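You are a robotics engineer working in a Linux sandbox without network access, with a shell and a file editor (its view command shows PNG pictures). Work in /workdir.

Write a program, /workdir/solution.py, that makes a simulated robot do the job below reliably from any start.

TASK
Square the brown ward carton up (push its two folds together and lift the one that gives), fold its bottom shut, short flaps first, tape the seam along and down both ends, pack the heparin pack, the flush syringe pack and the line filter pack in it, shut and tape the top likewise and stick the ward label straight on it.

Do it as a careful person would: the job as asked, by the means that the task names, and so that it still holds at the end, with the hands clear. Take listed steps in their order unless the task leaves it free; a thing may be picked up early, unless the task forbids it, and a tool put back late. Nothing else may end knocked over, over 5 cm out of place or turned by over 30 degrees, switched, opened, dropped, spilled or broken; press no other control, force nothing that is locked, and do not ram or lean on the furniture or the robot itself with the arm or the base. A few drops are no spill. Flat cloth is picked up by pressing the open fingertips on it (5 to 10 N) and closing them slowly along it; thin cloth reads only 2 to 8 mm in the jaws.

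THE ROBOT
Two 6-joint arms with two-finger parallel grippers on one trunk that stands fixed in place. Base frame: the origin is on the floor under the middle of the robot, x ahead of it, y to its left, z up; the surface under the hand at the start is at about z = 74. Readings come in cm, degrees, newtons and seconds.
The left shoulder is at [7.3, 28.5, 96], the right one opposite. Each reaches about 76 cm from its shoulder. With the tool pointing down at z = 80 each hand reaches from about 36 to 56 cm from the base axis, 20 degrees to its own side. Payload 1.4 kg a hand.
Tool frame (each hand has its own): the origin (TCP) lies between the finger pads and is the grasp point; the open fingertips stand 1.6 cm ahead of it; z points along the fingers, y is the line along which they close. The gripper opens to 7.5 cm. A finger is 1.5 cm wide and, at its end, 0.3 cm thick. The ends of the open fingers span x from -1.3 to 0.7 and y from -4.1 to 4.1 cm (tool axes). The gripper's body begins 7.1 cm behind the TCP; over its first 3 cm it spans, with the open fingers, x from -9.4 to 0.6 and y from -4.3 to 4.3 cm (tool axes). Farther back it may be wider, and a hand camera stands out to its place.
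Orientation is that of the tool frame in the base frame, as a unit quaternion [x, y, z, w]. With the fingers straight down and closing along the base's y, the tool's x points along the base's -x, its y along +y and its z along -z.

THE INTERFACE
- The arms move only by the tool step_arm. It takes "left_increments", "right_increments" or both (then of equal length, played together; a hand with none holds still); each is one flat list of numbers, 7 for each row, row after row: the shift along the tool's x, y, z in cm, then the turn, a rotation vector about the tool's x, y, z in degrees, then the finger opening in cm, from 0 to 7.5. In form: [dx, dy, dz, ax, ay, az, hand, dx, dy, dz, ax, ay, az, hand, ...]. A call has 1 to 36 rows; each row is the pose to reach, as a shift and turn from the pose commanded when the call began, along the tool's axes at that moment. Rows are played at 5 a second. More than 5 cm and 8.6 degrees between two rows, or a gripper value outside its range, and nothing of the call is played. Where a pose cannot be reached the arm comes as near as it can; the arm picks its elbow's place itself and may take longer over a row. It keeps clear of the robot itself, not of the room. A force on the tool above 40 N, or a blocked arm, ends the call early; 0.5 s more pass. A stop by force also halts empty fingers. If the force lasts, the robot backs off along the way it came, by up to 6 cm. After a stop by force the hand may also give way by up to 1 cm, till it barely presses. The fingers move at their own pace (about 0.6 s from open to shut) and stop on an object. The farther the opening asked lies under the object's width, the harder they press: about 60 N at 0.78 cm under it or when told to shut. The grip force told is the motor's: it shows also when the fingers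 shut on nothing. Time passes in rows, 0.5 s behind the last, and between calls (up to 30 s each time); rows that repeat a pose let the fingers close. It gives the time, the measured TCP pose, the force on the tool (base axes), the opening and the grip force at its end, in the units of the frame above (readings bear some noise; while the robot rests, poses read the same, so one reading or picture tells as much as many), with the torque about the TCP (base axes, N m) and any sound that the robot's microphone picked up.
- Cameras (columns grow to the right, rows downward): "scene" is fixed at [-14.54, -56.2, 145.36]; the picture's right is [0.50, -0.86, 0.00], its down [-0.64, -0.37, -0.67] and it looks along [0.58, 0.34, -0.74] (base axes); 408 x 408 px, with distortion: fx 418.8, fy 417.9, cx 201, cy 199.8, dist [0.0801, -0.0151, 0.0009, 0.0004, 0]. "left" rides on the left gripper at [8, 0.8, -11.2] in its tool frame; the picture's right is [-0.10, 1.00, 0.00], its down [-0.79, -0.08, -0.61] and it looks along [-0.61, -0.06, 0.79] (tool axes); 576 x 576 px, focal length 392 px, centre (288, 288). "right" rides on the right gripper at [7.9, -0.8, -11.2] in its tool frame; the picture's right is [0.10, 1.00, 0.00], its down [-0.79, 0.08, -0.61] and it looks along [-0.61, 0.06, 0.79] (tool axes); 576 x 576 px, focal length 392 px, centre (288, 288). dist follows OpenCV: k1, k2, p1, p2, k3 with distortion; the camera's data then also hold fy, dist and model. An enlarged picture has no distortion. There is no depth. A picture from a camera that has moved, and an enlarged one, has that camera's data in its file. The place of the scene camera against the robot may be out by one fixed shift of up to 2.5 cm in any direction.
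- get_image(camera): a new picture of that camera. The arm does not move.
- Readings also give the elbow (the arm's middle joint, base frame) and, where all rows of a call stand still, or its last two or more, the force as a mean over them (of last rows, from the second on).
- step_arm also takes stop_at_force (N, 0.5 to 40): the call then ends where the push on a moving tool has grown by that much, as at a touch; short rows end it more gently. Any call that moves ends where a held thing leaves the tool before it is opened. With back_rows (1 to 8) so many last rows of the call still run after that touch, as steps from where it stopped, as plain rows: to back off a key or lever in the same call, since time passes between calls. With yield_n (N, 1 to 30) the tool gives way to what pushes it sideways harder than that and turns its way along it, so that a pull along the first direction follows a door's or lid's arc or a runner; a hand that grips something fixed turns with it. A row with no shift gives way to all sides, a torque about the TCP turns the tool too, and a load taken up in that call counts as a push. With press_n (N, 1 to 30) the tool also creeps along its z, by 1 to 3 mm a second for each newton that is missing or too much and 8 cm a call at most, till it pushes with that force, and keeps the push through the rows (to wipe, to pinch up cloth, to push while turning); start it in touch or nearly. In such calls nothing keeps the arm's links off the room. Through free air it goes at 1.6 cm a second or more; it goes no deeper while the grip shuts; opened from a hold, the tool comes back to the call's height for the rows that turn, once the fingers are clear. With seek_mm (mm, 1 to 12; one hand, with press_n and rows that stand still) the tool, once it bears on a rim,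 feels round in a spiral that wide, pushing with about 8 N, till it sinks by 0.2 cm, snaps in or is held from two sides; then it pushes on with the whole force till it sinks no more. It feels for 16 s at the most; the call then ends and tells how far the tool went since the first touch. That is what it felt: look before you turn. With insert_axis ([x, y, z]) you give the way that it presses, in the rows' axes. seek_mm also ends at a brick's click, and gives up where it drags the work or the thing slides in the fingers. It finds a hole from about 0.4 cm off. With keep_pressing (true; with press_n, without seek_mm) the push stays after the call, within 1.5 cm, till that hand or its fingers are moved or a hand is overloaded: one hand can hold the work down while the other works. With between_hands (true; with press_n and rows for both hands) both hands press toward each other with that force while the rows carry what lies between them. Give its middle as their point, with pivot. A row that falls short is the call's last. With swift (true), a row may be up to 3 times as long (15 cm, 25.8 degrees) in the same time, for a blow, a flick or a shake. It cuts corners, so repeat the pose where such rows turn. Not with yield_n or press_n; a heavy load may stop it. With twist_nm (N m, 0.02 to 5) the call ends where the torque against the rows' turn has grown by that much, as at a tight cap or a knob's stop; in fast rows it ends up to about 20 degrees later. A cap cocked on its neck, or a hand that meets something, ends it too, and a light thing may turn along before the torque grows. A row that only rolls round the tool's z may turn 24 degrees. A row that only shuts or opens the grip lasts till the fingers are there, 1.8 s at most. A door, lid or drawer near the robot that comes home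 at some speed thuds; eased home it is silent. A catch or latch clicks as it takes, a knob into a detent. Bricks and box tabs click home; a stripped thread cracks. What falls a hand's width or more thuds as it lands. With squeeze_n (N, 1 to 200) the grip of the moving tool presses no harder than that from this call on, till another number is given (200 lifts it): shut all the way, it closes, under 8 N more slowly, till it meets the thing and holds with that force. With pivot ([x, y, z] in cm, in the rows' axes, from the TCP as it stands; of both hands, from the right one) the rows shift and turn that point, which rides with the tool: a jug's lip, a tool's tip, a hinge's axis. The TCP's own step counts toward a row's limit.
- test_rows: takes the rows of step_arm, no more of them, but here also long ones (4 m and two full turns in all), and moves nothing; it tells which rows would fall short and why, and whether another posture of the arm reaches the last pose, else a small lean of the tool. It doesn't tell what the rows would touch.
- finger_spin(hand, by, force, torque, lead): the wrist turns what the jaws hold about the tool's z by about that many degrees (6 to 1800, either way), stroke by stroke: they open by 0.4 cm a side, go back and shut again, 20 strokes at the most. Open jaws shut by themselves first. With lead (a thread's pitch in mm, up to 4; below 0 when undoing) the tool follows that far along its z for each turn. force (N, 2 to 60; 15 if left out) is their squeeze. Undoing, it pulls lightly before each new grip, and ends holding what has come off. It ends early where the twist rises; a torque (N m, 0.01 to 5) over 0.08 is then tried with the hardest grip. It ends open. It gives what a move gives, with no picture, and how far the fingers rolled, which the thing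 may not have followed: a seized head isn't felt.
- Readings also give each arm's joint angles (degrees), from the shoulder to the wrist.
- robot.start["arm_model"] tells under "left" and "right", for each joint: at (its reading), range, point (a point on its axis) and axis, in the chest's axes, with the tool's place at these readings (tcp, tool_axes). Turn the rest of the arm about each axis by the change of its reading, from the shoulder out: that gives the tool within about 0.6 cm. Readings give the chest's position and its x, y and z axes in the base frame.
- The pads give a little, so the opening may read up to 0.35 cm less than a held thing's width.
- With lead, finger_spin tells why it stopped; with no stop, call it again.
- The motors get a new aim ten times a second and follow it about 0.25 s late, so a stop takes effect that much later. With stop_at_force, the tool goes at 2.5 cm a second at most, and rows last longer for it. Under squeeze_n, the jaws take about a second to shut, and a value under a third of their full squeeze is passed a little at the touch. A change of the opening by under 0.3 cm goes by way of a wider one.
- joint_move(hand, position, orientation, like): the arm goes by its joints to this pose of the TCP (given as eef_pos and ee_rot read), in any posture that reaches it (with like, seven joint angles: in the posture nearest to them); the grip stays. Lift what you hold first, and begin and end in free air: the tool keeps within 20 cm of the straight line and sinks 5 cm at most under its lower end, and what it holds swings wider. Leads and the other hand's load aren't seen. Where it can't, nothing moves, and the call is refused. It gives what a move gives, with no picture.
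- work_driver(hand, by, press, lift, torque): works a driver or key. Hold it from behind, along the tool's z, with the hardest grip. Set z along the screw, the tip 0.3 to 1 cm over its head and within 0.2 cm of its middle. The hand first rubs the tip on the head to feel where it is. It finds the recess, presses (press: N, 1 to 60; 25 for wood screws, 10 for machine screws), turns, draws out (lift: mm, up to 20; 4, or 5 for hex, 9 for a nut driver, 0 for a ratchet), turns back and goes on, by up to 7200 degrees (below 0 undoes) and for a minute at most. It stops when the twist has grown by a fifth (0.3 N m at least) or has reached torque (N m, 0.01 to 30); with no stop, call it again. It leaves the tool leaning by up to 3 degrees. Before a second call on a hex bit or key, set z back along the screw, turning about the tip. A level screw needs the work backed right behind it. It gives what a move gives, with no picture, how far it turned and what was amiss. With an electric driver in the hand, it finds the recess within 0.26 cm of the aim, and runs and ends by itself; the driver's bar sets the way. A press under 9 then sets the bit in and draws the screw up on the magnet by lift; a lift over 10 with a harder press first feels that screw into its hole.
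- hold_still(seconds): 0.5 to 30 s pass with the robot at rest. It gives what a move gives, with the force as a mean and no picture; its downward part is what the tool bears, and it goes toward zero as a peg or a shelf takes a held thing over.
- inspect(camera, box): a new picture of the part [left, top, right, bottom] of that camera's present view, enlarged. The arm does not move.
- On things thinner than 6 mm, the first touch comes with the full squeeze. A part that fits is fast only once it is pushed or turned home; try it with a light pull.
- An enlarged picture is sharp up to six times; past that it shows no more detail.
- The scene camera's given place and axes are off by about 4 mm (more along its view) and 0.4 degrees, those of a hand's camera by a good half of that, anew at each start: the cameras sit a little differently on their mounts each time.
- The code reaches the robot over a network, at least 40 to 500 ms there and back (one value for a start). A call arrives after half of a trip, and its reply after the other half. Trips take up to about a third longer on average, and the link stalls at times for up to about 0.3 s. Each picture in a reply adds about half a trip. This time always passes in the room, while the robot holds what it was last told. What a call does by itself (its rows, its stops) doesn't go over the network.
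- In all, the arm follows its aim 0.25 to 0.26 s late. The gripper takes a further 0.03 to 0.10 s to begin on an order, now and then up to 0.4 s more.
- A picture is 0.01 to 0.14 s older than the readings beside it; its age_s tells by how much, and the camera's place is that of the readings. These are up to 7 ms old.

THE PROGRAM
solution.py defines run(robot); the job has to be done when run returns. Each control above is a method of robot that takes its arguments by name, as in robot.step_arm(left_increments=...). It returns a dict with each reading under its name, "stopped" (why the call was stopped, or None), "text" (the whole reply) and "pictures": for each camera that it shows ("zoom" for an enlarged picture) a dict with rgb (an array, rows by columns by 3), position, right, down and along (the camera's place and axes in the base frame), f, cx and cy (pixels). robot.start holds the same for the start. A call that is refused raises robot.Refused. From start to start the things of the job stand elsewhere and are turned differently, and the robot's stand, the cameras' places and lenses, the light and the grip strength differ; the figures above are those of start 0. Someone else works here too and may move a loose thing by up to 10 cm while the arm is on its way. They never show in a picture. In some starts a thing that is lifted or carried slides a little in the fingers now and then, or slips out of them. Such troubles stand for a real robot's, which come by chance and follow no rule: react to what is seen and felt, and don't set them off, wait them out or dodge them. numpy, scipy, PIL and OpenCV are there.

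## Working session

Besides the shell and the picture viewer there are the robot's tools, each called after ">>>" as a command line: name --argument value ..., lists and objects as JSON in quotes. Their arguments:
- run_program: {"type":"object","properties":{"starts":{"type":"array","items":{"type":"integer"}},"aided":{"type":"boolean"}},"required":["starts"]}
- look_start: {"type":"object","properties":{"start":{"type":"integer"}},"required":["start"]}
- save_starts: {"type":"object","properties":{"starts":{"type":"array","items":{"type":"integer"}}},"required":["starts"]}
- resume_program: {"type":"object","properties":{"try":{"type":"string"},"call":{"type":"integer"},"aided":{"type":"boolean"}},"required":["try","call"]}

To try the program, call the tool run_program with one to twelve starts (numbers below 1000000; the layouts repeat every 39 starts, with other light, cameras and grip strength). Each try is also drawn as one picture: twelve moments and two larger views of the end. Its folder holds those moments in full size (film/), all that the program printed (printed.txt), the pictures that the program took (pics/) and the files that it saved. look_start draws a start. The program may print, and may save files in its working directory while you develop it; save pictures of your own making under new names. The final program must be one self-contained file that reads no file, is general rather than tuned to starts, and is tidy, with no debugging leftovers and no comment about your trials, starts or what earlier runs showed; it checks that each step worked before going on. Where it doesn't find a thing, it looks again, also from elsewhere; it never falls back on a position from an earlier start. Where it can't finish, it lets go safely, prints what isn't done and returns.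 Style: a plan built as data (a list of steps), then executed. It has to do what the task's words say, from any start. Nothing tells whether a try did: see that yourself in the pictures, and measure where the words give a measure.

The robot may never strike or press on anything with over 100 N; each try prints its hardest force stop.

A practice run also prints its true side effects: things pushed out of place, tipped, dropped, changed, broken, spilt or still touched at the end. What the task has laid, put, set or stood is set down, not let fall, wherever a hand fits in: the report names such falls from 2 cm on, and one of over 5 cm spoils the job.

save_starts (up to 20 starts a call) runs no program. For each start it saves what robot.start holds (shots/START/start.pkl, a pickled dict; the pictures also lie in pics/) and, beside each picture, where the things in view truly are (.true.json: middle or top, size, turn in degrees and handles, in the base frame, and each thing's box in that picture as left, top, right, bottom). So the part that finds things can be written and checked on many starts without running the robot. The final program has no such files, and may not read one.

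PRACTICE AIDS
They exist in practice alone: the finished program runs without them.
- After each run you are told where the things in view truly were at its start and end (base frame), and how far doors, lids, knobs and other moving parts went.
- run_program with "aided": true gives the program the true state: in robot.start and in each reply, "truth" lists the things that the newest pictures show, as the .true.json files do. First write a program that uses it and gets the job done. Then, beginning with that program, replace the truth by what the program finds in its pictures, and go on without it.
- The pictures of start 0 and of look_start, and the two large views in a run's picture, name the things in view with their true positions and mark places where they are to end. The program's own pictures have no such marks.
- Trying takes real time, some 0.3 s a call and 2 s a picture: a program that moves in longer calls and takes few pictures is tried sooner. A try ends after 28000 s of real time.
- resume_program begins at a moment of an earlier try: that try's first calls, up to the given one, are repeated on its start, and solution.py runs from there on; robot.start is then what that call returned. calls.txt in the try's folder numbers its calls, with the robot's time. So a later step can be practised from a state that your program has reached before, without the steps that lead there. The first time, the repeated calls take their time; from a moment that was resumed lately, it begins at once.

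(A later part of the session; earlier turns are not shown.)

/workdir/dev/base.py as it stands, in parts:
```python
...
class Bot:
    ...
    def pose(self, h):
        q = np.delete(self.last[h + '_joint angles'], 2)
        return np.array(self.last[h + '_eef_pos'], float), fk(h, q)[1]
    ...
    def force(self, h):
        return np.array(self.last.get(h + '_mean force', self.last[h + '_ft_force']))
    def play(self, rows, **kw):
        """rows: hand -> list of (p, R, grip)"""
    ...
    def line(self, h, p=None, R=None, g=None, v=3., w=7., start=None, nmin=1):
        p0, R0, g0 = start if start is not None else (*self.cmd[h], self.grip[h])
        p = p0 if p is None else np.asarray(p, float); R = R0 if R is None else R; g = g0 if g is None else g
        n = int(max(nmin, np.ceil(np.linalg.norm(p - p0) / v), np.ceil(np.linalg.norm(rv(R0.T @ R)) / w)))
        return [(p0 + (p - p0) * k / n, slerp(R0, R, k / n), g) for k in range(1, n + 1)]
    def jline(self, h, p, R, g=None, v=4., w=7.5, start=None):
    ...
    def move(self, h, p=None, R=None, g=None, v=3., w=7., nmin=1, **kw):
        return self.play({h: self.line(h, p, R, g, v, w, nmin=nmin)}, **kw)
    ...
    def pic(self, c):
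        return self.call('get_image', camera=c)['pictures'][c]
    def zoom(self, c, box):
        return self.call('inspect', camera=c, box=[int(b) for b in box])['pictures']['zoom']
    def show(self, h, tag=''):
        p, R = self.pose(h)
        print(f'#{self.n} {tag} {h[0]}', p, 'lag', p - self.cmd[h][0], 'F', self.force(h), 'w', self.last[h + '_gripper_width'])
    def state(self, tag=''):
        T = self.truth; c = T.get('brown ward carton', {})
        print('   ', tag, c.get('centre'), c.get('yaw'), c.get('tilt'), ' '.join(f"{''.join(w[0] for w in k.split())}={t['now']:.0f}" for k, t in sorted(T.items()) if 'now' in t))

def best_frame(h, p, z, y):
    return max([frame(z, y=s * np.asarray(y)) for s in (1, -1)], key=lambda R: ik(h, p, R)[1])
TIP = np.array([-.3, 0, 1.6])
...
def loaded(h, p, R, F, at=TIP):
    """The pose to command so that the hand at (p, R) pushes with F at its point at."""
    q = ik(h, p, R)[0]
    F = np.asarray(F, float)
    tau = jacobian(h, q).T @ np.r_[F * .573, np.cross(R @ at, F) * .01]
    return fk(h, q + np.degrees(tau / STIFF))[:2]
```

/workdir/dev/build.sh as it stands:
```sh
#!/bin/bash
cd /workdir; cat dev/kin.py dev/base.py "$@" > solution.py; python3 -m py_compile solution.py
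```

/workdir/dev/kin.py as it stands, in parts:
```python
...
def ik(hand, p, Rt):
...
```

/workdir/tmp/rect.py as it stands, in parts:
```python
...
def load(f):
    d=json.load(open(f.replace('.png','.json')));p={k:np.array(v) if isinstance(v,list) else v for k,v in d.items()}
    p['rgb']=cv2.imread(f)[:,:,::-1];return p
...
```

```bash
cd /workdir; cat dev/e3.py; cat tmp/last.sh tmp/p.sh tmp/mont.py; cat shots/9/pics/*scene*.true.json | head -150
```

```text
import pickle
def run(robot):
    b=Bot(robot); T=b.truth
    def geo():
        C=np.array(T['brown ward carton']['centre']); C[2]=74; u=az(T['brown ward carton']['yaw']+180)
        return C+u*11, C-u*26, C-u*11, u
    far,near,hinge,u=geo()
    zl=unit(az(-65,-45)); Rl=frame(zl,x=az(-155)); print(ik('left',far,Rl))
    zr=unit(u*.6-Z*.8); Rr=best_frame('right',near,zr,u)
    Rs={'left':Rl,'right':Rr}
    TP={'left':np.array([.6,0,1.6]),'right':TIP}
    def to(n=3,**kw):
        b.play({h:b.line(h,*loaded(h,P-Rs[h]@TP[h],Rs[h],F,TP[h]),v=1,nmin=n) for h,(P,F) in kw.items()})
    tip=lambda h: b.pose(h)[0]+b.pose(h)[1]@TP[h]
    O=np.zeros(3)
    b.play({'left':b.jline('left',far+u*1.7+Z*12-Rl@TIP,Rl,0),'right':b.jline('right',near-u*2+Z*18-Rr@TIP,Rr,0)})
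    to(left=(far+u*1.7+Z*2,O),right=(near-u*2+Z*2,O))
    to(left=(far+u*1.7,-Z*3),right=(near-u*2,-Z*3))
    zl,zr=tip('left')[2]-74,tip('right')[2]-74;print(zl,zr);b.show('left');b.show('right')
    for hl,hr in ((.1,.5),(.25,.7),(.0,.6)):
        to(left=(far+u*1.5+Z*(zl+1.5),O),right=(near-u*1.5+Z*(zr+2),O))
        cl,cr=hl+.2,hr+.2
        for k in range(4):
            to(left=(far+u*1.+Z*(zl+cl),O),right=(near-u*1.3+Z*(zr+cr),O))
            el,er=tip('left')[2]-74-zl-hl,tip('right')[2]-74-zr-hr
            cl-=max(0,el)*.8;cr-=max(0,er)*.8
        print('tips',tip('left')-far,tip('right')-near)
        for F in (3,10,20,30):
            to(left=(far+u*.3+Z*(zl+cl+.1),-u*F),right=(near-u*.6+Z*(zr+cr+.1),u*F))
            print(hr,F,'tips',tip('left')-far,tip('right')-near,b.force('left'),b.force('right'));b.state()
            if T['left wall']['now']>4: break
        b.zoom('right',(238,160,338,260));b.zoom('left',(238,180,338,280))
        if T['left wall']['now']>4: break
        to(right=(near-u*.3+Z*(zr+hr+2),u*30));b.state('lift')
        if T['left wall']['now']>4: break
        to(right=(near-u*.3+Z*(zr+hr),u*10))
        to(left=(far+u*1.5+Z*(zl+.2),O),right=(near-u*1.5+Z*(zr+hr),O))
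        far,near,hinge,u=geo()
    pickle.dump(b.log,open('log.pkl','wb'))
#!/bin/bash
# usage: last.sh cols size pattern...   montage of the newest run's pictures
cd /workdir; R=$(ls -d runs/* | sort -V | tail -1); c=$1; s=$2; shift 2; F=""
for p in "$@"; do F="$F $(ls $R/pics/$p.png 2>/dev/null | grep -v /000_)"; done
python3 tmp/mont.py tmp/m.png $c $s $F
#!/bin/bash
cd /workdir; R=$(ls -d runs/* | sort -V | tail -1); cut -c1-${W:-170} $R/printed.txt | sed 's/  */ /g'
import sys
from PIL import Image, ImageDraw
def mont(files, out, cols=4, size=None, labels=None):
    ims=[Image.open(f).convert('RGB') for f in files]
    if size: ims=[i.resize((size,int(size*i.height/i.width)),Image.LANCZOS) for i in ims]
    w=max(i.width for i in ims);h=max(i.height for i in ims)
    rows=(len(ims)+cols-1)//cols
    M=Image.new('RGB',(w*cols,h*rows))
    for k,i in enumerate(ims):
        d=ImageDraw.Draw(i); d.text((3,3),labels[k] if labels else '/'.join(files[k].split('/')[-3:]),fill=(255,255,0))
        M.paste(i,((k%cols)*w,(k//cols)*h))
    M.save(out)
if __name__=='__main__':
    mont(sys.argv[4:],sys.argv[1],int(sys.argv[2]),int(sys.argv[3]))
{"time_s": 0.0, "things": [{"name": "brown ward carton", "centre": [44.1, -23.5, 74.2], "size": [22.0, 10.6, 0.4], "yaw": -120.0, "tilt": 0, "foot_top_z": [74.0, 74.3]}, {"name": "heparin pack", "centre": [56.6, -9.4, 76.1], "size": [10.0, 5.2, 4.2], "yaw": -34.0, "tilt": 0, "foot_top_z": [74.0, 78.2], "box": [62, 150, 102, 184]}, {"name": "brown ward carton inside", "top": [40.1, -21.1, 81.8], "size": [20.8, 13.8], "yaw": -120.0}, {"name": "flush syringe pack", "centre": [65.3, -1.5, 75.8], "size": [13.0, 4.6, 3.6], "yaw": -77.0, "tilt": 0, "foot_top_z": [74.0, 77.6]}, {"name": "line filter pack", "centre": [53.8, -41.0, 76.0], "size":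 [7.5, 5.0, 4.0], "yaw": 33.0, "tilt": 0, "foot_top_z": [74.0, 78.0], "box": [220, 183, 260, 231]}, {"name": "ward label", "centre": [77.4, -15.9, 81.5], "size": [7.6, 11.4, 0.0], "yaw": -116.0, "tilt": 0, "foot_top_z": [81.4, 81.6], "box": [123, 61, 186, 101]}, {"name": "brown ward carton back bottom flap", "centre": [28.7, -31.8, 75.1], "handles": [[24.3, -33.4, 75.1]], "moves": "turns", "axis": [-0.51, -0.86, 0.0], "pivot": [32.0, -33.7, 75.1], "now": 0.0, "shut_open": [90.0, 0.0], "box": [85, 259, 207, 382]}, {"name": "brown ward carton front bottom flap", "centre": [36.2, -18.9, 74.2], "handles": [[35.5, -14.3, 74.2]], "moves": "turns", "axis": [0.51, 0.86, 0.0], "pivot": [39.5, -20.8, 74.2], "now": 0.0, "shut_open": [90.0, 0.0], "box": [40, 231, 122, 315]}, {"name": "brown ward carton left bottom flap", "centre": [38.4, -16.0, 74.8], "handles": [[34.6, -16.6, 74.9]], "moves": "turns", "axis": [-0.51, -0.86, 0.03], "pivot": [41.7, -18.0, 74.8], "now": 0.0, "shut_open": [90.0, 0.0], "box": [41, 209, 123, 282]}, {"name": "brown ward carton right bottom flap", "centre": [27.2, -35.0, 74.4], "handles": [[25.9, -31.5, 74.4]], "moves": "turns", "axis": [0.51, 0.86, -0.03], "pivot": [30.5, -37.0, 74.4], "now": -0.0, "shut_open": [90.0, 0.0], "box": [171, 347, 207, 380]}, {"name": "brown ward carton back wall", "centre": [36.5, -36.4, 75.1], "moves": "turns", "axis": [-0.86, 0.51, 0.0], "pivot": [31.0, -45.9, 74.9], "now": 178.0, "shut_open": [90.0, 0.0], "box": [121, 224, 257, 349]}, {"name": "brown ward carton left wall", "centre": [45.9, -20.5, 74.8], "moves": "turns", "axis": [-0.86, 0.51, 0.0], "pivot": [42.1, -26.9, 74.9], "now": 2.0, "shut_open": [90.0, 0.0], "box": [75, 181, 167, 256]}, {"name": "brown ward carton right wall", "centre": [34.8, -39.5, 74.4], "moves":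 "turns", "axis": [-0.86, 0.51, 0.0], "pivot": [38.6, -33.0, 74.3], "now": 2.0, "shut_open": [90.0, 0.0], "box": [210, 308, 255, 348]}, {"name": "brown ward carton back top flap", "centre": [44.4, -41.0, 75.1], "handles": [[47.0, -42.5, 75.1]], "moves": "turns", "axis": [0.51, 0.86, 0.0], "pivot": [41.1, -39.1, 75.1], "now": 0.0, "shut_open": [90.0, 0.0], "box": [170, 203, 286, 304]}, {"name": "brown ward carton front top flap", "centre": [52.0, -28.1, 74.2], "handles": [[54.6, -29.6, 74.2]], "moves": "turns", "axis": [-0.51, -0.86, 0.0], "pivot": [48.7, -26.2, 74.2], "now": 0.0, "shut_open": [90.0, 0.0], "box": [151, 164, 199, 225]}, {"name": "brown ward carton left top flap", "centre": [53.4, -24.9, 74.8], "handles": [[56.0, -26.4, 74.8]], "moves": "turns", "axis": [0.51, 0.86, -0.03], "pivot": [50.1, -23.0, 74.8], "now": 0.0, "shut_open": [90.0, 0.0], "box": [119, 163, 197, 224]}]}
```

View /workdir/start0/pics/000_scene.png

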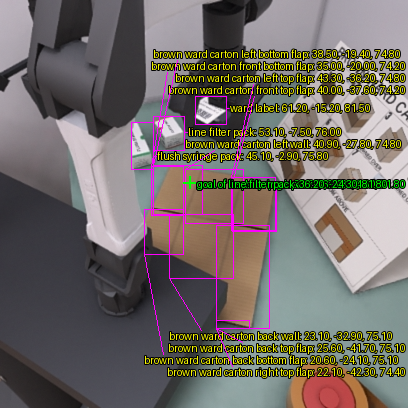

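```bash
cd /workdir; python3 tmp/mont.py tmp/m.png 3 408 shots/{2,5,10,9,14,34}/pics/*scene.png; nproc; free -g; python3 -c "import mujoco" ; pip list 2>/dev/null | head -50
```

```text
2
               total        used        free      shared  buff/cache   available
Mem:               3           0           3           0           0           3
Swap:              0           0           0
```

View /workdir/tmp/m.png

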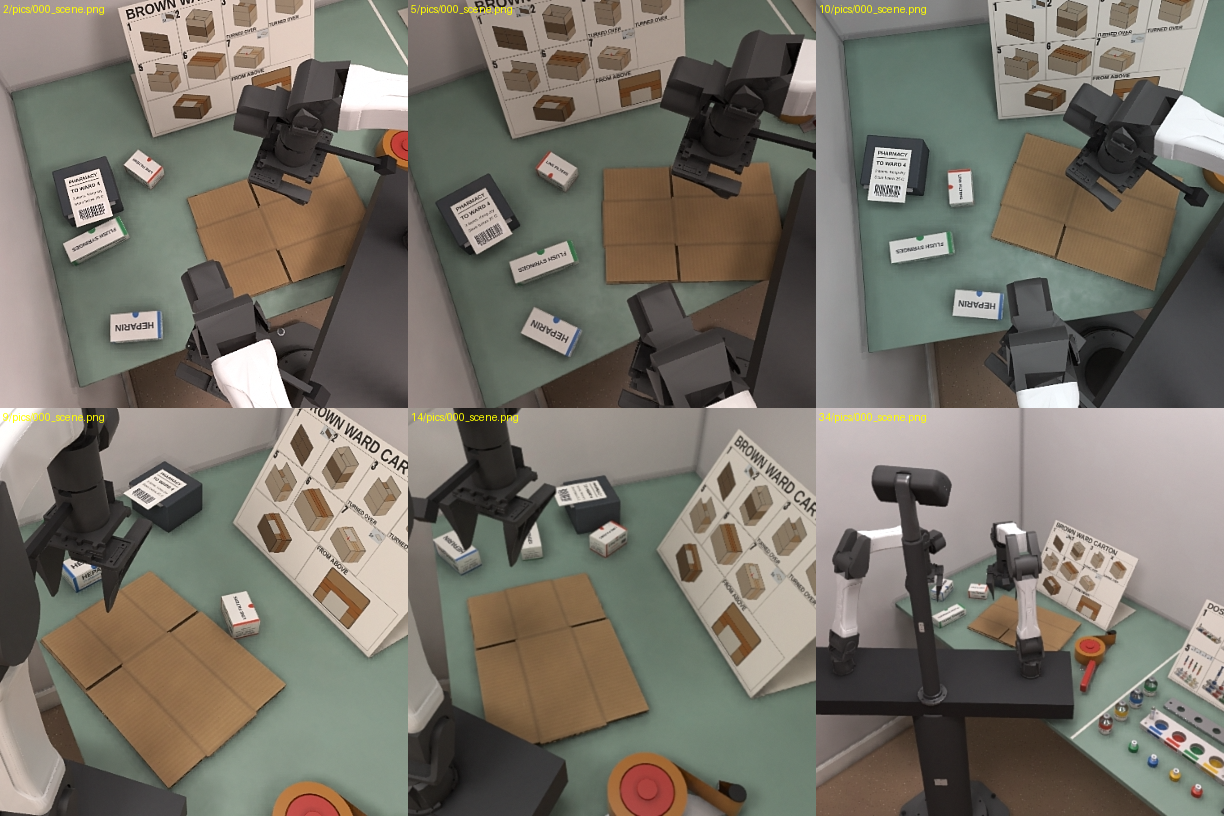

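```bash
cd /workdir; ls runs/00[3-7]*/pics/*.png | head -80
```

```text
runs/003_start17/pics/000_left.png
runs/003_start17/pics/000_right.png
runs/003_start17/pics/000_scene.png
runs/004_start2/pics/000_left.png
runs/004_start2/pics/000_right.png
runs/004_start2/pics/000_scene.png
runs/004_start2/pics/001_zoom.png
runs/004_start2/pics/005_right.png
runs/005_start2/pics/000_left.png
runs/005_start2/pics/000_right.png
runs/005_start2/pics/000_scene.png
runs/005_start2/pics/002_right.png
runs/005_start2/pics/003_zoom.png
runs/005_start2/pics/004_zoom.png
runs/005_start2/pics/005_zoom.png
runs/005_start2/pics/006_zoom.png
runs/005_start2/pics/008_zoom.png
runs/005_start2/pics/010_right.png
runs/005_start2/pics/011_zoom.png
runs/005_start2/pics/014_right.png
runs/005_start2/pics/015_zoom.png
runs/005_start2/pics/018_right.png
runs/005_start2/pics/019_zoom.png
runs/005_start2/pics/021_right.png
runs/005_start2/pics/022_zoom.png
runs/005_start2/pics/025_right.png
runs/005_start2/pics/026_zoom.png
runs/005_start2/pics/030_right.png
runs/005_start2/pics/031_zoom.png
runs/006_start19/pics/000_left.png
runs/006_start19/pics/000_right.png
runs/006_start19/pics/000_scene.png
runs/006_start19/pics/004_zoom.png
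runs/006_start19/pics/006_zoom.png
runs/006_start19/pics/009_zoom.png
runs/006_start19/pics/011_zoom.png
runs/006_start19/pics/014_zoom.png
runs/006_start19/pics/016_zoom.png
runs/007_start19/pics/000_left.png
runs/007_start19/pics/000_right.png
runs/007_start19/pics/000_scene.png
runs/007_start19/pics/003_scene.png
runs/007_start19/pics/012_left.png
runs/007_start19/pics/013_right.png
runs/007_start19/pics/019_left.png
runs/007_start19/pics/020_right.png
runs/007_start19/pics/032_scene.png
runs/007_start19/pics/039_scene.png
```

```bash
cd /workdir; python3 tmp/mont.py tmp/m.png 3 500 runs/005_start2/pics/{002_right,003_zoom,004_zoom,005_zoom,006_zoom,008_zoom}.png; python3 tmp/mont.py tmp/m2.png 3 500 runs/005_start2/pics/{010_right,011_zoom,015_zoom,019_zoom,022_zoom,026_zoom}.png
```

```text
(no output)
```

View /workdir/tmp/m.png

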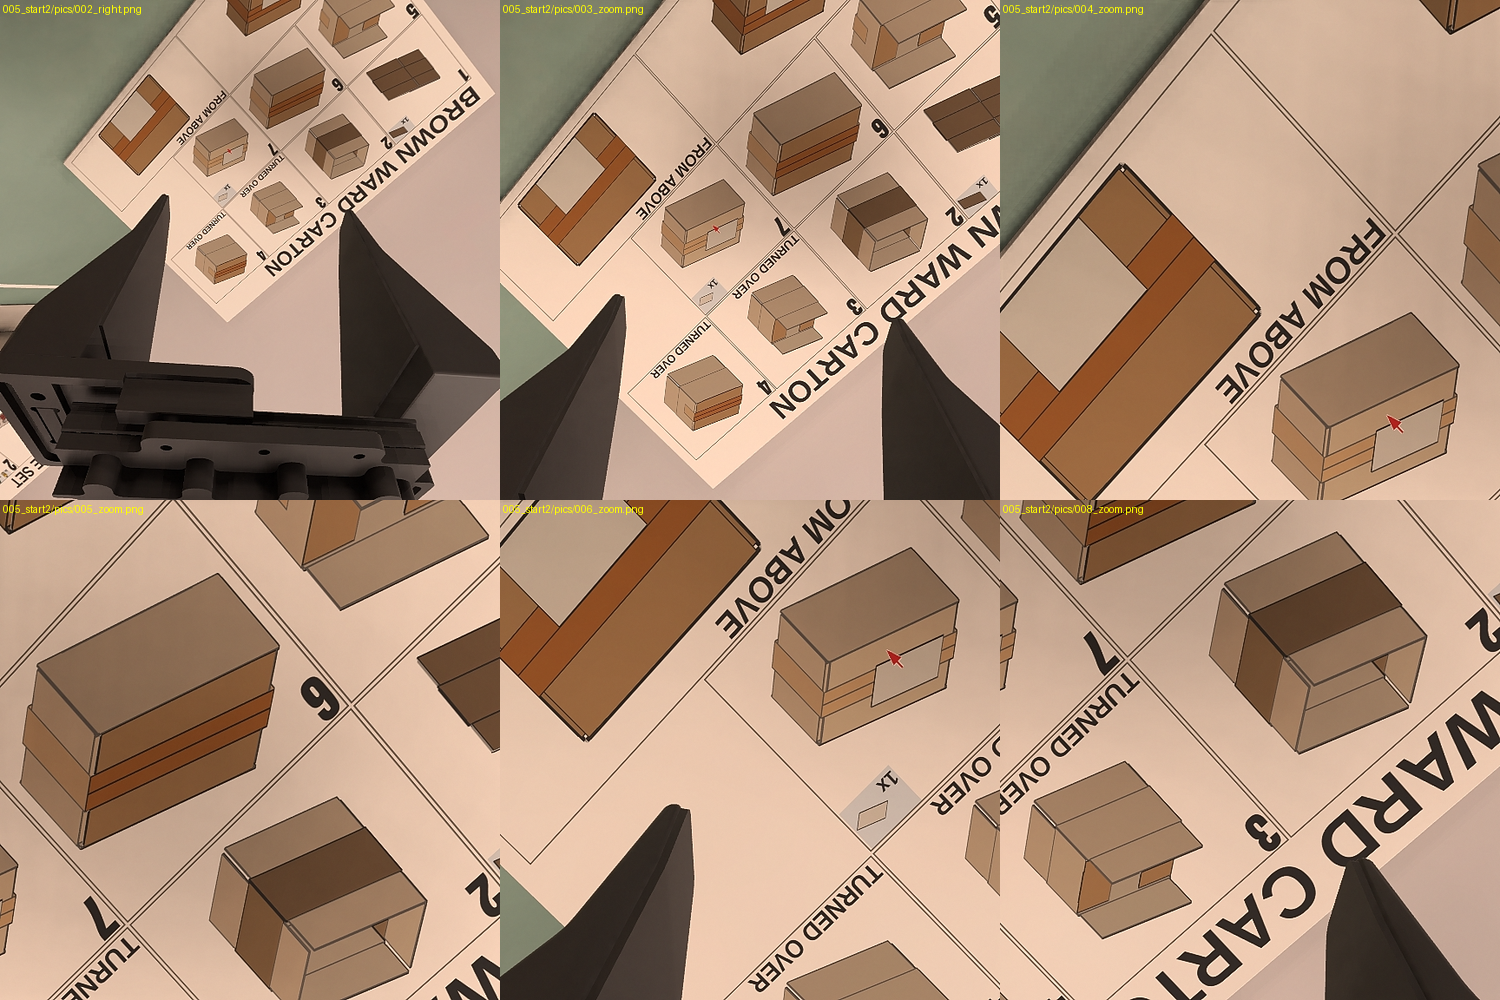

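View /workdir/tmp/m2.png

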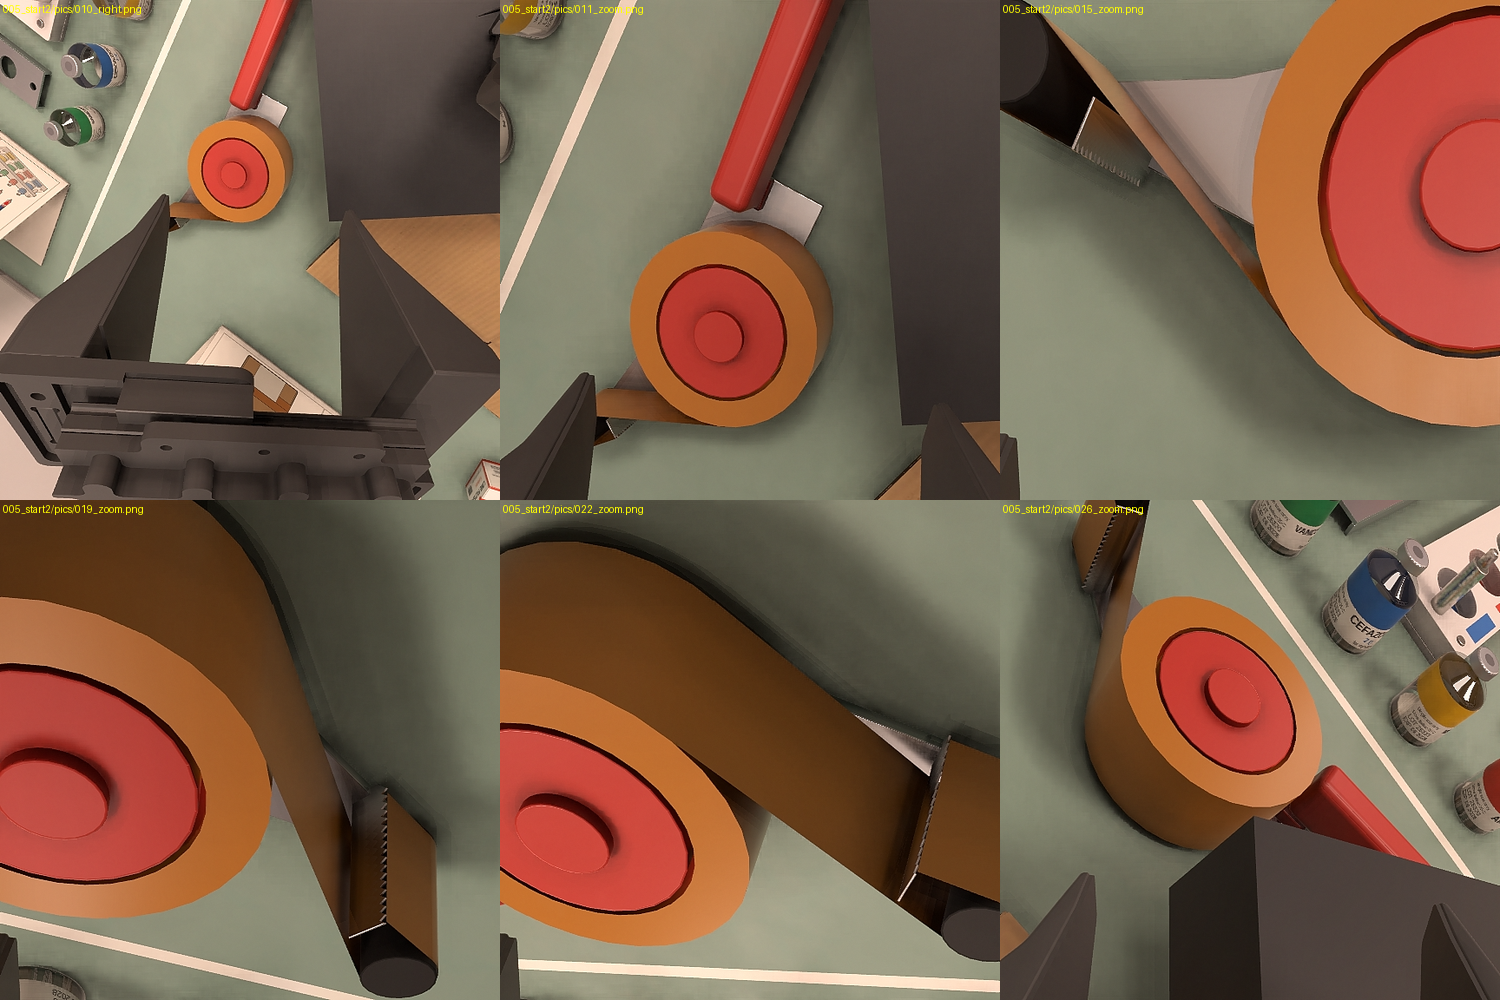

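```bash
cd /workdir; cat > tmp/lay.py <<'E'
import json,glob,numpy as np,cv2,pickle
L={}
for s in range(39):
    T={}
    for f in glob.glob(f'shots/{s}/pics/*.true.json'):
        for t in json.load(open(f))['things']: T[t['name'].replace('brown ward carton ','')]=t
    L[s]=T
pickle.dump(L,open('tmp/lay.pkl','wb'))
def az(a): return np.array([np.cos(np.radians(a)),np.sin(np.radians(a))])
S=1.75
def px(p): return (int(105-p[1]*S-25),int(175-p[0]*S-20))
tiles=[]
for s,T in L.items():
    im=np.full((185,215,3),255,np.uint8)
    def box(c,sz,yaw,col):
        a,b=az(yaw)*sz[0]/2,az(yaw+90)*sz[1]/2;c=np.array(c[:2])
        cv2.polylines(im,[np.array([px(c+i*a+j*b) for i,j in((1,1),(1,-1),(-1,-1),(-1,1))])],True,col,1,cv2.LINE_AA)
    box((4.25,0),(24.5,86),0,(90,90,90))
    for y in(30,-30): cv2.circle(im,px((6,y)),3,(0,0,0),-1); cv2.circle(im,px((6,y)),int(50*S),(220,220,220),1)
    for n,t in T.items():
        if n=='brown ward carton':
            u=az(t['yaw']+180);box(np.array(t['centre'][:2])-7.5*u,(37,25.2),t['yaw'],(0,90,170))
        elif 'size' in t and 'centre' in t and 'yaw' in t:
            col={'heparin pack':(255,0,0),'flush syringe pack':(0,160,0),'line filter pack':(0,0,255),'ward label':(0,0,0)}.get(n,(200,0,200))
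            box(t['centre'],t['size'],t['yaw'],col)
    cv2.putText(im,str(s),(2,12),0,.45,(0,0,0));cv2.rectangle(im,(0,0),(214,184),(0,0,0))
    tiles.append(im)
tiles.append(tiles[0]*0)
cv2.imwrite('tmp/m.png',np.vstack([np.hstack(tiles[i:i+8]) for i in range(0,40,8)]))
import collections
print(collections.Counter(n for T in L.values() for n in T if 'flap' not in n and 'wall' not in n))
E
python3 tmp/lay.py
```

```text
Counter({'heparin pack': 39, 'inside': 39, 'flush syringe pack': 39, 'line filter pack': 39, 'ward label': 39, 'brown ward carton': 30, 'red tape gun': 26, 'carton leaflet': 20, 'label feeder': 4})
```

View /workdir/tmp/m.png

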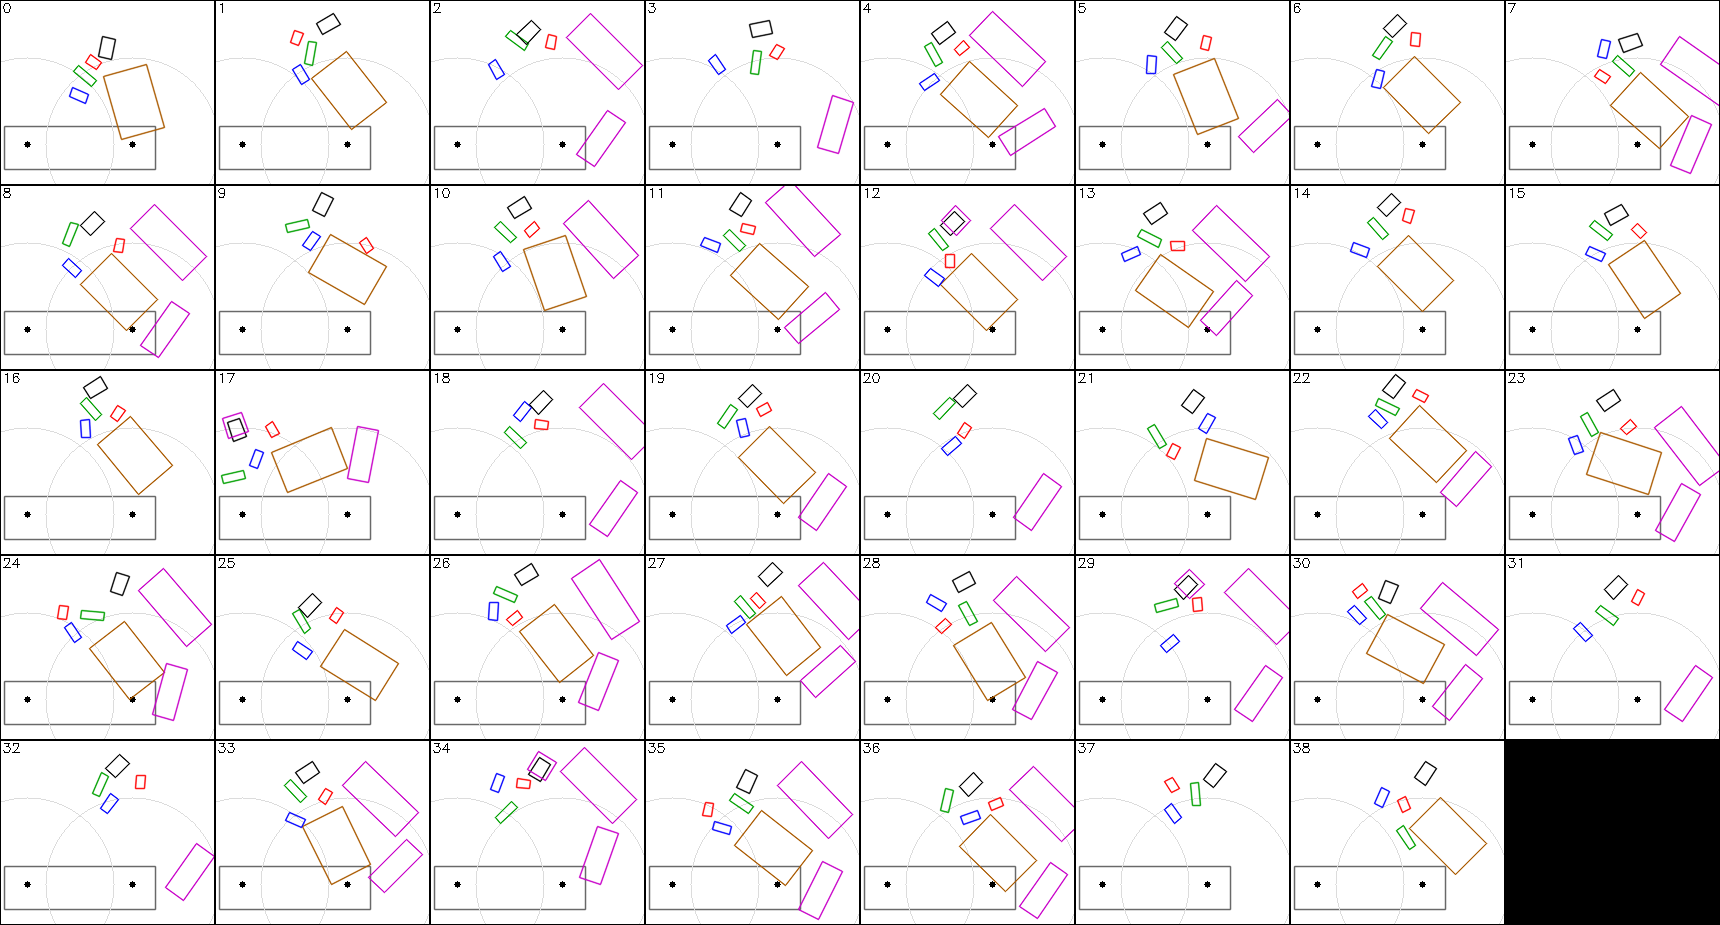

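```bash
cd /workdir; cat > dev/e4.py <<'E'
def run(robot):
    b=Bot(robot); T=b.truth
    def geo():
        C=np.array(T['brown ward carton']['centre']); C[2]=74; u=az(T['brown ward carton']['yaw']+180)
        return C+u*11, C-u*26, C-u*11, u
    far,near,hinge,u=geo()
    O=np.zeros(3)
    # drag
    P=(far+near)/2; R=best_frame('right',P,-Z,u)
    b.play({'right':b.jline('right',P+Z*6,R,7.5)})
    b.move('right',*loaded('right',P+Z*2.6,R,-Z*8),v=1)
    b.move('right',*loaded('right',P+Z*2.6-u*6,R,-Z*8-u*3),v=1); b.show('right')
    b.move('right',P+Z*10-u*6,R); b.pic('right'); b.state('dragged')
    far,near,hinge,u=geo()
    zl=az(-72,-48); Rl=best_frame('left',far,zl,Z); 
    zr=az(45,-48); Rr=best_frame('right',near,zr,Z)
    print(ik('left',far,Rl),ik('right',near,Rr),Rl,Rr)
    Rs={'left':Rl,'right':Rr}; W={'left':0,'right':.6}
    def TP(h): return TIP+np.array([.3,np.sign(Rs[h][2,1])*(W[h]/2+.3),0])
    def to(n=3,**kw):
        b.play({h:b.line(h,*loaded(h,P-Rs[h]@TP(h),Rs[h],F,TP(h)),g=W[h],v=1,nmin=n) for h,(P,F) in kw.items()})
    tip=lambda h: b.pose(h)[0]+b.pose(h)[1]@TP(h)
    b.play({'left':b.jline('left',far+u*2+Z*14-Rl@TIP,Rl,0),'right':b.jline('right',near-u*2+Z*14-Rr@TIP,Rr,0)})
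    for wl,wr in ((0,.7),(0,.35),(0,1.05),(.3,.7),(.3,1.05)):
        W.update(left=wl,right=wr); hl,hr=(wl+.6)*.67,(wr+.6)*.67
        to(left=(far+u*2+Z*2,O),right=(near-u*2+Z*2.5,O))
        to(left=(far+u*1.5+Z*(hl-.1),-Z*2),right=(near-u*1.5+Z*(hr-.1),-Z*2))
        print('tips',wl,wr,tip('left')-far,tip('right')-near)
        for F in (5,15,28):
            to(left=(far+Z*(hl-.1),-u*F-Z*2),right=(near+Z*(hr-.1),u*F-Z*2))
            print(F,'tips',tip('left')-far,tip('right')-near,b.force('left'),b.force('right'),T['left wall']['now'])
            if T['left wall']['now']>4: break
        b.zoom('right',(238,170,338,270));b.zoom('left',(238,170,338,270))
        if T['left wall']['now']>4: break
        to(right=(near+Z*(hr+1.5),u*28));b.state('lift')
        if T['left wall']['now']>4: break
        to(right=(near+Z*hr,u*10))
        to(left=(far+u*2+Z*hl,O),right=(near-u*2+Z*hr,O))
        far,near,hinge,u=geo()
    b.state()
E
dev/build.sh dev/e4.py
```

```text
(no output)
```

>>> run_program --starts '[9]' --aided true

```text
start 9: the program ran to its end; ended at 75 s after 56 calls; force stops 0; side effects: wc box back is still touched; picture: runs/011_start9/film.png
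truly, at the start (base frame, cm): brown ward carton middle [44.1, -23.5, 74.2], turned -120.0 degrees; heparin pack middle [56.6, -9.4, 76.1], turned -34.0 degrees; brown ward carton inside top [40.1, -21.1, 81.8], turned -120.0 degrees; flush syringe pack middle [65.3, -1.5, 75.8], turned -77.0 degrees; line filter pack middle [53.8, -41.0, 76.0], turned 33.0 degrees; ward label middle [77.4, -15.9, 81.5], turned -116.0 degrees; brown ward carton back bottom flap middle [28.7, -31.8, 75.1], turned to 0.0 degrees (shut 90.0, open 0.0); brown ward carton front bottom flap middle [36.2, -18.9, 74.2], turned to 0.0 degrees (shut 90.0, open 0.0); brown ward carton left bottom flap middle [38.4, -16.0, 74.8], turned to 0.0 degrees (shut 90.0, open 0.0); brown ward carton right bottom flap middle [27.2, -35.0, 74.4], turned to -0.0 degrees (shut 90.0, open 0.0); brown ward carton back wall middle [36.5, -36.4, 75.1], turned to 178.0 degrees (shut 90.0, open 0.0); brown ward carton left wall middle [45.9, -20.5, 74.8], turned to 2.0 degrees (shut 90.0, open 0.0); brown ward carton right wall middle [34.8, -39.5, 74.4], turned to 2.0 degrees (shut 90.0, open 0.0); brown ward carton back top flap middle [44.4, -41.0, 75.1], turned to 0.0 degrees (shut 90.0, open 0.0); brown ward carton front top flap middle [52.0, -28.1, 74.2], turned to 0.0 degrees (shut 90.0, open 0.0); brown ward carton left top flap middle [53.4, -24.9, 74.8], turned to 0.0 degrees (shut 90.0, open 0.0)
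truly, at the end (base frame, cm): brown ward carton middle [37.3, -50.4, 74.6], turned -140.0 degrees; heparin pack middle [56.6, -9.4, 76.1], turned -34.0 degrees; brown ward carton inside top [34.1, -46.9, 82.2], turned -140.0 degrees; flush syringe pack middle [65.3, -1.5, 75.8], turned -77.0 degrees; line filter pack middle [54.8, -42.2, 76.0], turned 51.0 degrees; ward label middle [77.4, -15.9, 81.5], turned -116.0 degrees; brown ward carton back wall middle [25.7, -59.9, 74.9], turned to 178.0 degrees (shut 90.0, open 0.0); red tape gun middle [6.7, -62.8, 76.9], turned -61.0 degrees; brown ward carton left bottom flap middle [34.4, -41.4, 75.4], turned to -0.4 degrees (shut 90.0, open 0.0); brown ward carton back top flap middle [31.5, -67.0, 74.9], turned to 0.0 degrees (shut 90.0, open 0.0); brown ward carton back bottom flap middle [19.9, -52.9, 74.9], turned to 0.1 degrees (shut 90.0, open 0.0); brown ward carton front bottom flap middle [31.4, -43.3, 74.6], turned to 0.8 degrees (shut 90.0, open 0.0); brown ward carton left wall middle [39.9, -48.2, 75.3], turned to 2.0 degrees (shut 90.0, open 0.0); brown ward carton front top flap middle [43.1, -57.4, 74.6], turned to 0.0 degrees (shut 90.0, open 0.0); brown ward carton left top flap middle [45.5, -54.9, 75.3], turned to 0.1 degrees (shut 90.0, open 0.0); carton leaflet middle [73.4, -55.0, 87.3], turned -130.0 degrees
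truly, parts that move: brown ward carton back bottom flap turns from 90 (shut) to 0 (open) degrees: 0 at the start, 0 to 0.1 on the way, 0.1 at the end; brown ward carton front bottom flap turns from 90 (shut) to 0 (open) degrees: 0 at the start, 0 to 0.8 on the way, 0.8 at the end; brown ward carton left bottom flap turns from 90 (shut) to 0 (open) degrees: 0 at the start, -0.4 to 0.1 on the way, -0.4 at the end; brown ward carton right bottom flap turns from 90 (shut) to 0 (open) degrees: -0 at the start, -0 to 0.1 on the way, 0.1 at the end; brown ward carton back wall turns from 90 (shut) to 0 (open) degrees: 178 at the start, 178 to 178 on the way, 178 at the end; brown ward carton left wall turns from 90 (shut) to 0 (open) degrees: 2 at the start, 2 to 2 on the way, 2 at the end; brown ward carton right wall turns from 90 (shut) to 0 (open) degrees: 2 at the start, 2 to 2 on the way, 2 at the end; brown ward carton back top flap turns from 90 (shut) to 0 (open) degrees: 0 at the start, 0 to 0 on the way, 0 at the end
[1.53 4.67 5.29] [-1.1  1.6  0. ] [-0.6  0.8  0.8] 2.0
    lift [38.9, -30.9, 74.2] -118.0 0 bbf=0 btf=0 bw=178 fbf=0 ftf=0 lbf=0 ltf=0 lw=2 rbf=-0 rtf=0 rw=2
tips 0 0.35 [ 0.48  1.82 -0.02] [-0.53 -1.04  1.8 ]
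5 tips [-0.93 -0.29  0.36] [-0.11  1.42  2.16] [-2.3  1.8  0.6] [-0.3 -4.9 16.3] 2.0
15 tips [-2.39 -1.52  1.57] [0.53 3.15 2.92] [0.6 1.8 0.2] [ 0.4 -1.8  1.4] 2.0
28 tips [-4.84 -3.74  3.91] [1.2  5.39 5.29] [ 1.9 -0.2 -1.4] [ 0.1 -1.3  0.1] 2.0
    lift [34.0, -36.5, 76.4] -115.0 6 bbf=0 btf=0 bw=178 fbf=0 ftf=0 lbf=0 ltf=0 lw=2 rbf=0 rtf=0 rw=2
tips 0 1.05 [ 0.43  1.86 -0.1 ] [-0.59 -1.23  1.91]
5 tips [-0.87 -0.51  0.65] [-0.18  1.36  2.17] [-1.9  1.9  0.5] [-1.4 -0.7  6.5] 2.0
15 tips [-2.51 -2.29  2.31] [0.64 3.07 3.35] [ 2.6 -2.7 -0.9] [-0.2 -0.6  0. ] 2.0
28 tips [-4.65 -4.37  5.14] [1.55 5.53 6.2 ] [0.  0.6 0.6] [-1.2 -1.  -0.7] 2.0
    lift [33.7, -39.2, 74.2] -119.0 0 bbf=0 btf=0 bw=178 fbf=0 ftf=0 lbf=0 ltf=0 lw=2 rbf=0 rtf=0 rw=2
tips 0.3 0.7 [0.55 1.79 0.16] [-0.55 -1.2   1.88]
5 tips [-0.63 -0.38  0.75] [-0.17  1.65  2.2 ] [-1.3  4.7  2.3] [-1.2 -4.5  9.3] 2.0
15 tips [-2.68 -2.21  2.46] [0.84 2.93 3.26] [-1.9  2.5  0.5] [0.2 0.9 0.6] 2.0
  ! 41 ['right hand out of reach, approached as far as the arm can: row 4 (row 4: joint 4 at its end (1 is at the shoulder); short by 0.9 cm and 3.0 degrees)']
28 tips [-5.03 -4.31  5.25] [1.68 5.17 5.18] [ 0.1 -0.6  0.1] [-0.7 -0.7  0. ] 2.0
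  ! 44 ['right hand out of reach, approached as far as the arm can: row 2 (row 2: joint 4 at its end (1 is at the shoulder); short by 0.8 cm and 1.0 degrees)']
    lift [32.2, -41.8, 74.2] -119.0 0 bbf=0 btf=0 bw=178 fbf=0 ftf=0 lbf=0 ltf=0 lw=2 rbf=0 rtf=0 rw=2
tips 0.3 1.05 [0.51 1.7  0.22] [-0.47 -1.62  1.29]
5 tips [0.1  1.33 0.13] [0.31 0.47 1.45] [ 2.3 13.3  8.4] [-4.  -9.3 15.4] 2.0
15 tips [-2.76 -2.28  2.82] [0.8  2.49 1.8 ] [-2.   1.3 -0.1] [-1.4  2.2  0.6] 2.0
  ! 51 ['right hand out of reach, approached as far as the arm can: row 2 (row 2: joint 4 at its end (1 is at the shoulder); short by 0.4 cm and 2.0 degrees)']
28 tips [-4.08 -3.29  4.14] [1.18 3.51 2.4 ] [0.2 0.9 0.1] [0.4 0.4 0.6] 2.0
  ! 54 ['right hand out of reach, approached as far as the arm can: row 3 (row 3: joint 4 at its end (1 is at the shoulder); short by 0.7 cm and 1.0 degrees)']
    lift [38.3, -49.0, 74.2] -142.0 0 bbf=0 btf=0 bw=178 fbf=1 ftf=0 lbf=-0 ltf=0 lw=2 rbf=0 rtf=0 rw=2
     [37.3, -50.4, 74.6] -140.0 2 bbf=0 btf=0 bw=178 fbf=1 ftf=0 lbf=-0 ltf=0 lw=2 rbf=0 rtf=0 rw=2
```

```bash
cd /workdir; W=150 tmp/p.sh | head -20; tmp/last.sh 4 330 '*zoom'; python3 tmp/mont.py tmp/m2.png 4 330 $(ls runs/011_start9/film/*.png | head -8)
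```

```text
#3 r [ 37.51 -34.73 76.69] lag [0.57 1.26 0.42] F [ 4. 4.2 10.5] w 7.5
 dragged [41.4, -27.6, 74.2] -122.0 0 bbf=0 btf=0 bw=178 fbf=0 ftf=0 lbf=0 ltf=0 lw=2 rbf=-0 rtf=-0 rw=2
(array([40.88, 76.99, 49.45, 15.94, 69.76, 65.83]), np.float64(35.69439541492747)) (array([-61.16, 47.93, 108.87, 37.28, 50.01, -21.3 ]), np.float6
 [-0.31 0.71 -0.64]
 [ 0. -0.67 -0.74]] [[-0.71 0.53 0.47]
 [ 0.71 0.53 0.47]
 [ 0. 0.67 -0.74]]
tips 0 0.7 [0.6 1.65 0.07] [-0.51 -0.97 1.89]
5 tips [-0.97 -0.19 0.29] [0.53 0.79 2.3 ] [-1.9 2. -1. ] [-2.8 -4.1 18.9] 2.0
15 tips [-3.1 -1.78 1.55] [1.22 2.38 3.29] [-0.9 0.8 -0.1] [ 0.1 -1.8 6.6] 2.0
28 tips [-5.73 -3.57 3.47] [1.53 4.67 5.29] [-1.1 1.6 0. ] [-0.6 0.8 0.8] 2.0
 lift [38.9, -30.9, 74.2] -118.0 0 bbf=0 btf=0 bw=178 fbf=0 ftf=0 lbf=0 ltf=0 lw=2 rbf=-0 rtf=0 rw=2
tips 0 0.35 [ 0.48 1.82 -0.02] [-0.53 -1.04 1.8 ]
5 tips [-0.93 -0.29 0.36] [-0.11 1.42 2.16] [-2.3 1.8 0.6] [-0.3 -4.9 16.3] 2.0
15 tips [-2.39 -1.52 1.57] [0.53 3.15 2.92] [0.6 1.8 0.2] [ 0.4 -1.8 1.4] 2.0
28 tips [-4.84 -3.74 3.91] [1.2 5.39 5.29] [ 1.9 -0.2 -1.4] [ 0.1 -1.3 0.1] 2.0
 lift [34.0, -36.5, 76.4] -115.0 6 bbf=0 btf=0 bw=178 fbf=0 ftf=0 lbf=0 ltf=0 lw=2 rbf=0 rtf=0 rw=2
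tips 0 1.05 [ 0.43 1.86 -0.1 ] [-0.59 -1.23 1.91]
5 tips [-0.87 -0.51 0.65] [-0.18 1.36 2.17] [-1.9 1.9 0.5] [-1.4 -0.7 6.5] 2.0
15 tips [-2.51 -2.29 2.31] [0.64 3.07 3.35] [ 2.6 -2.7 -0.9] [-0.2 -0.6 0. ] 2.0
```

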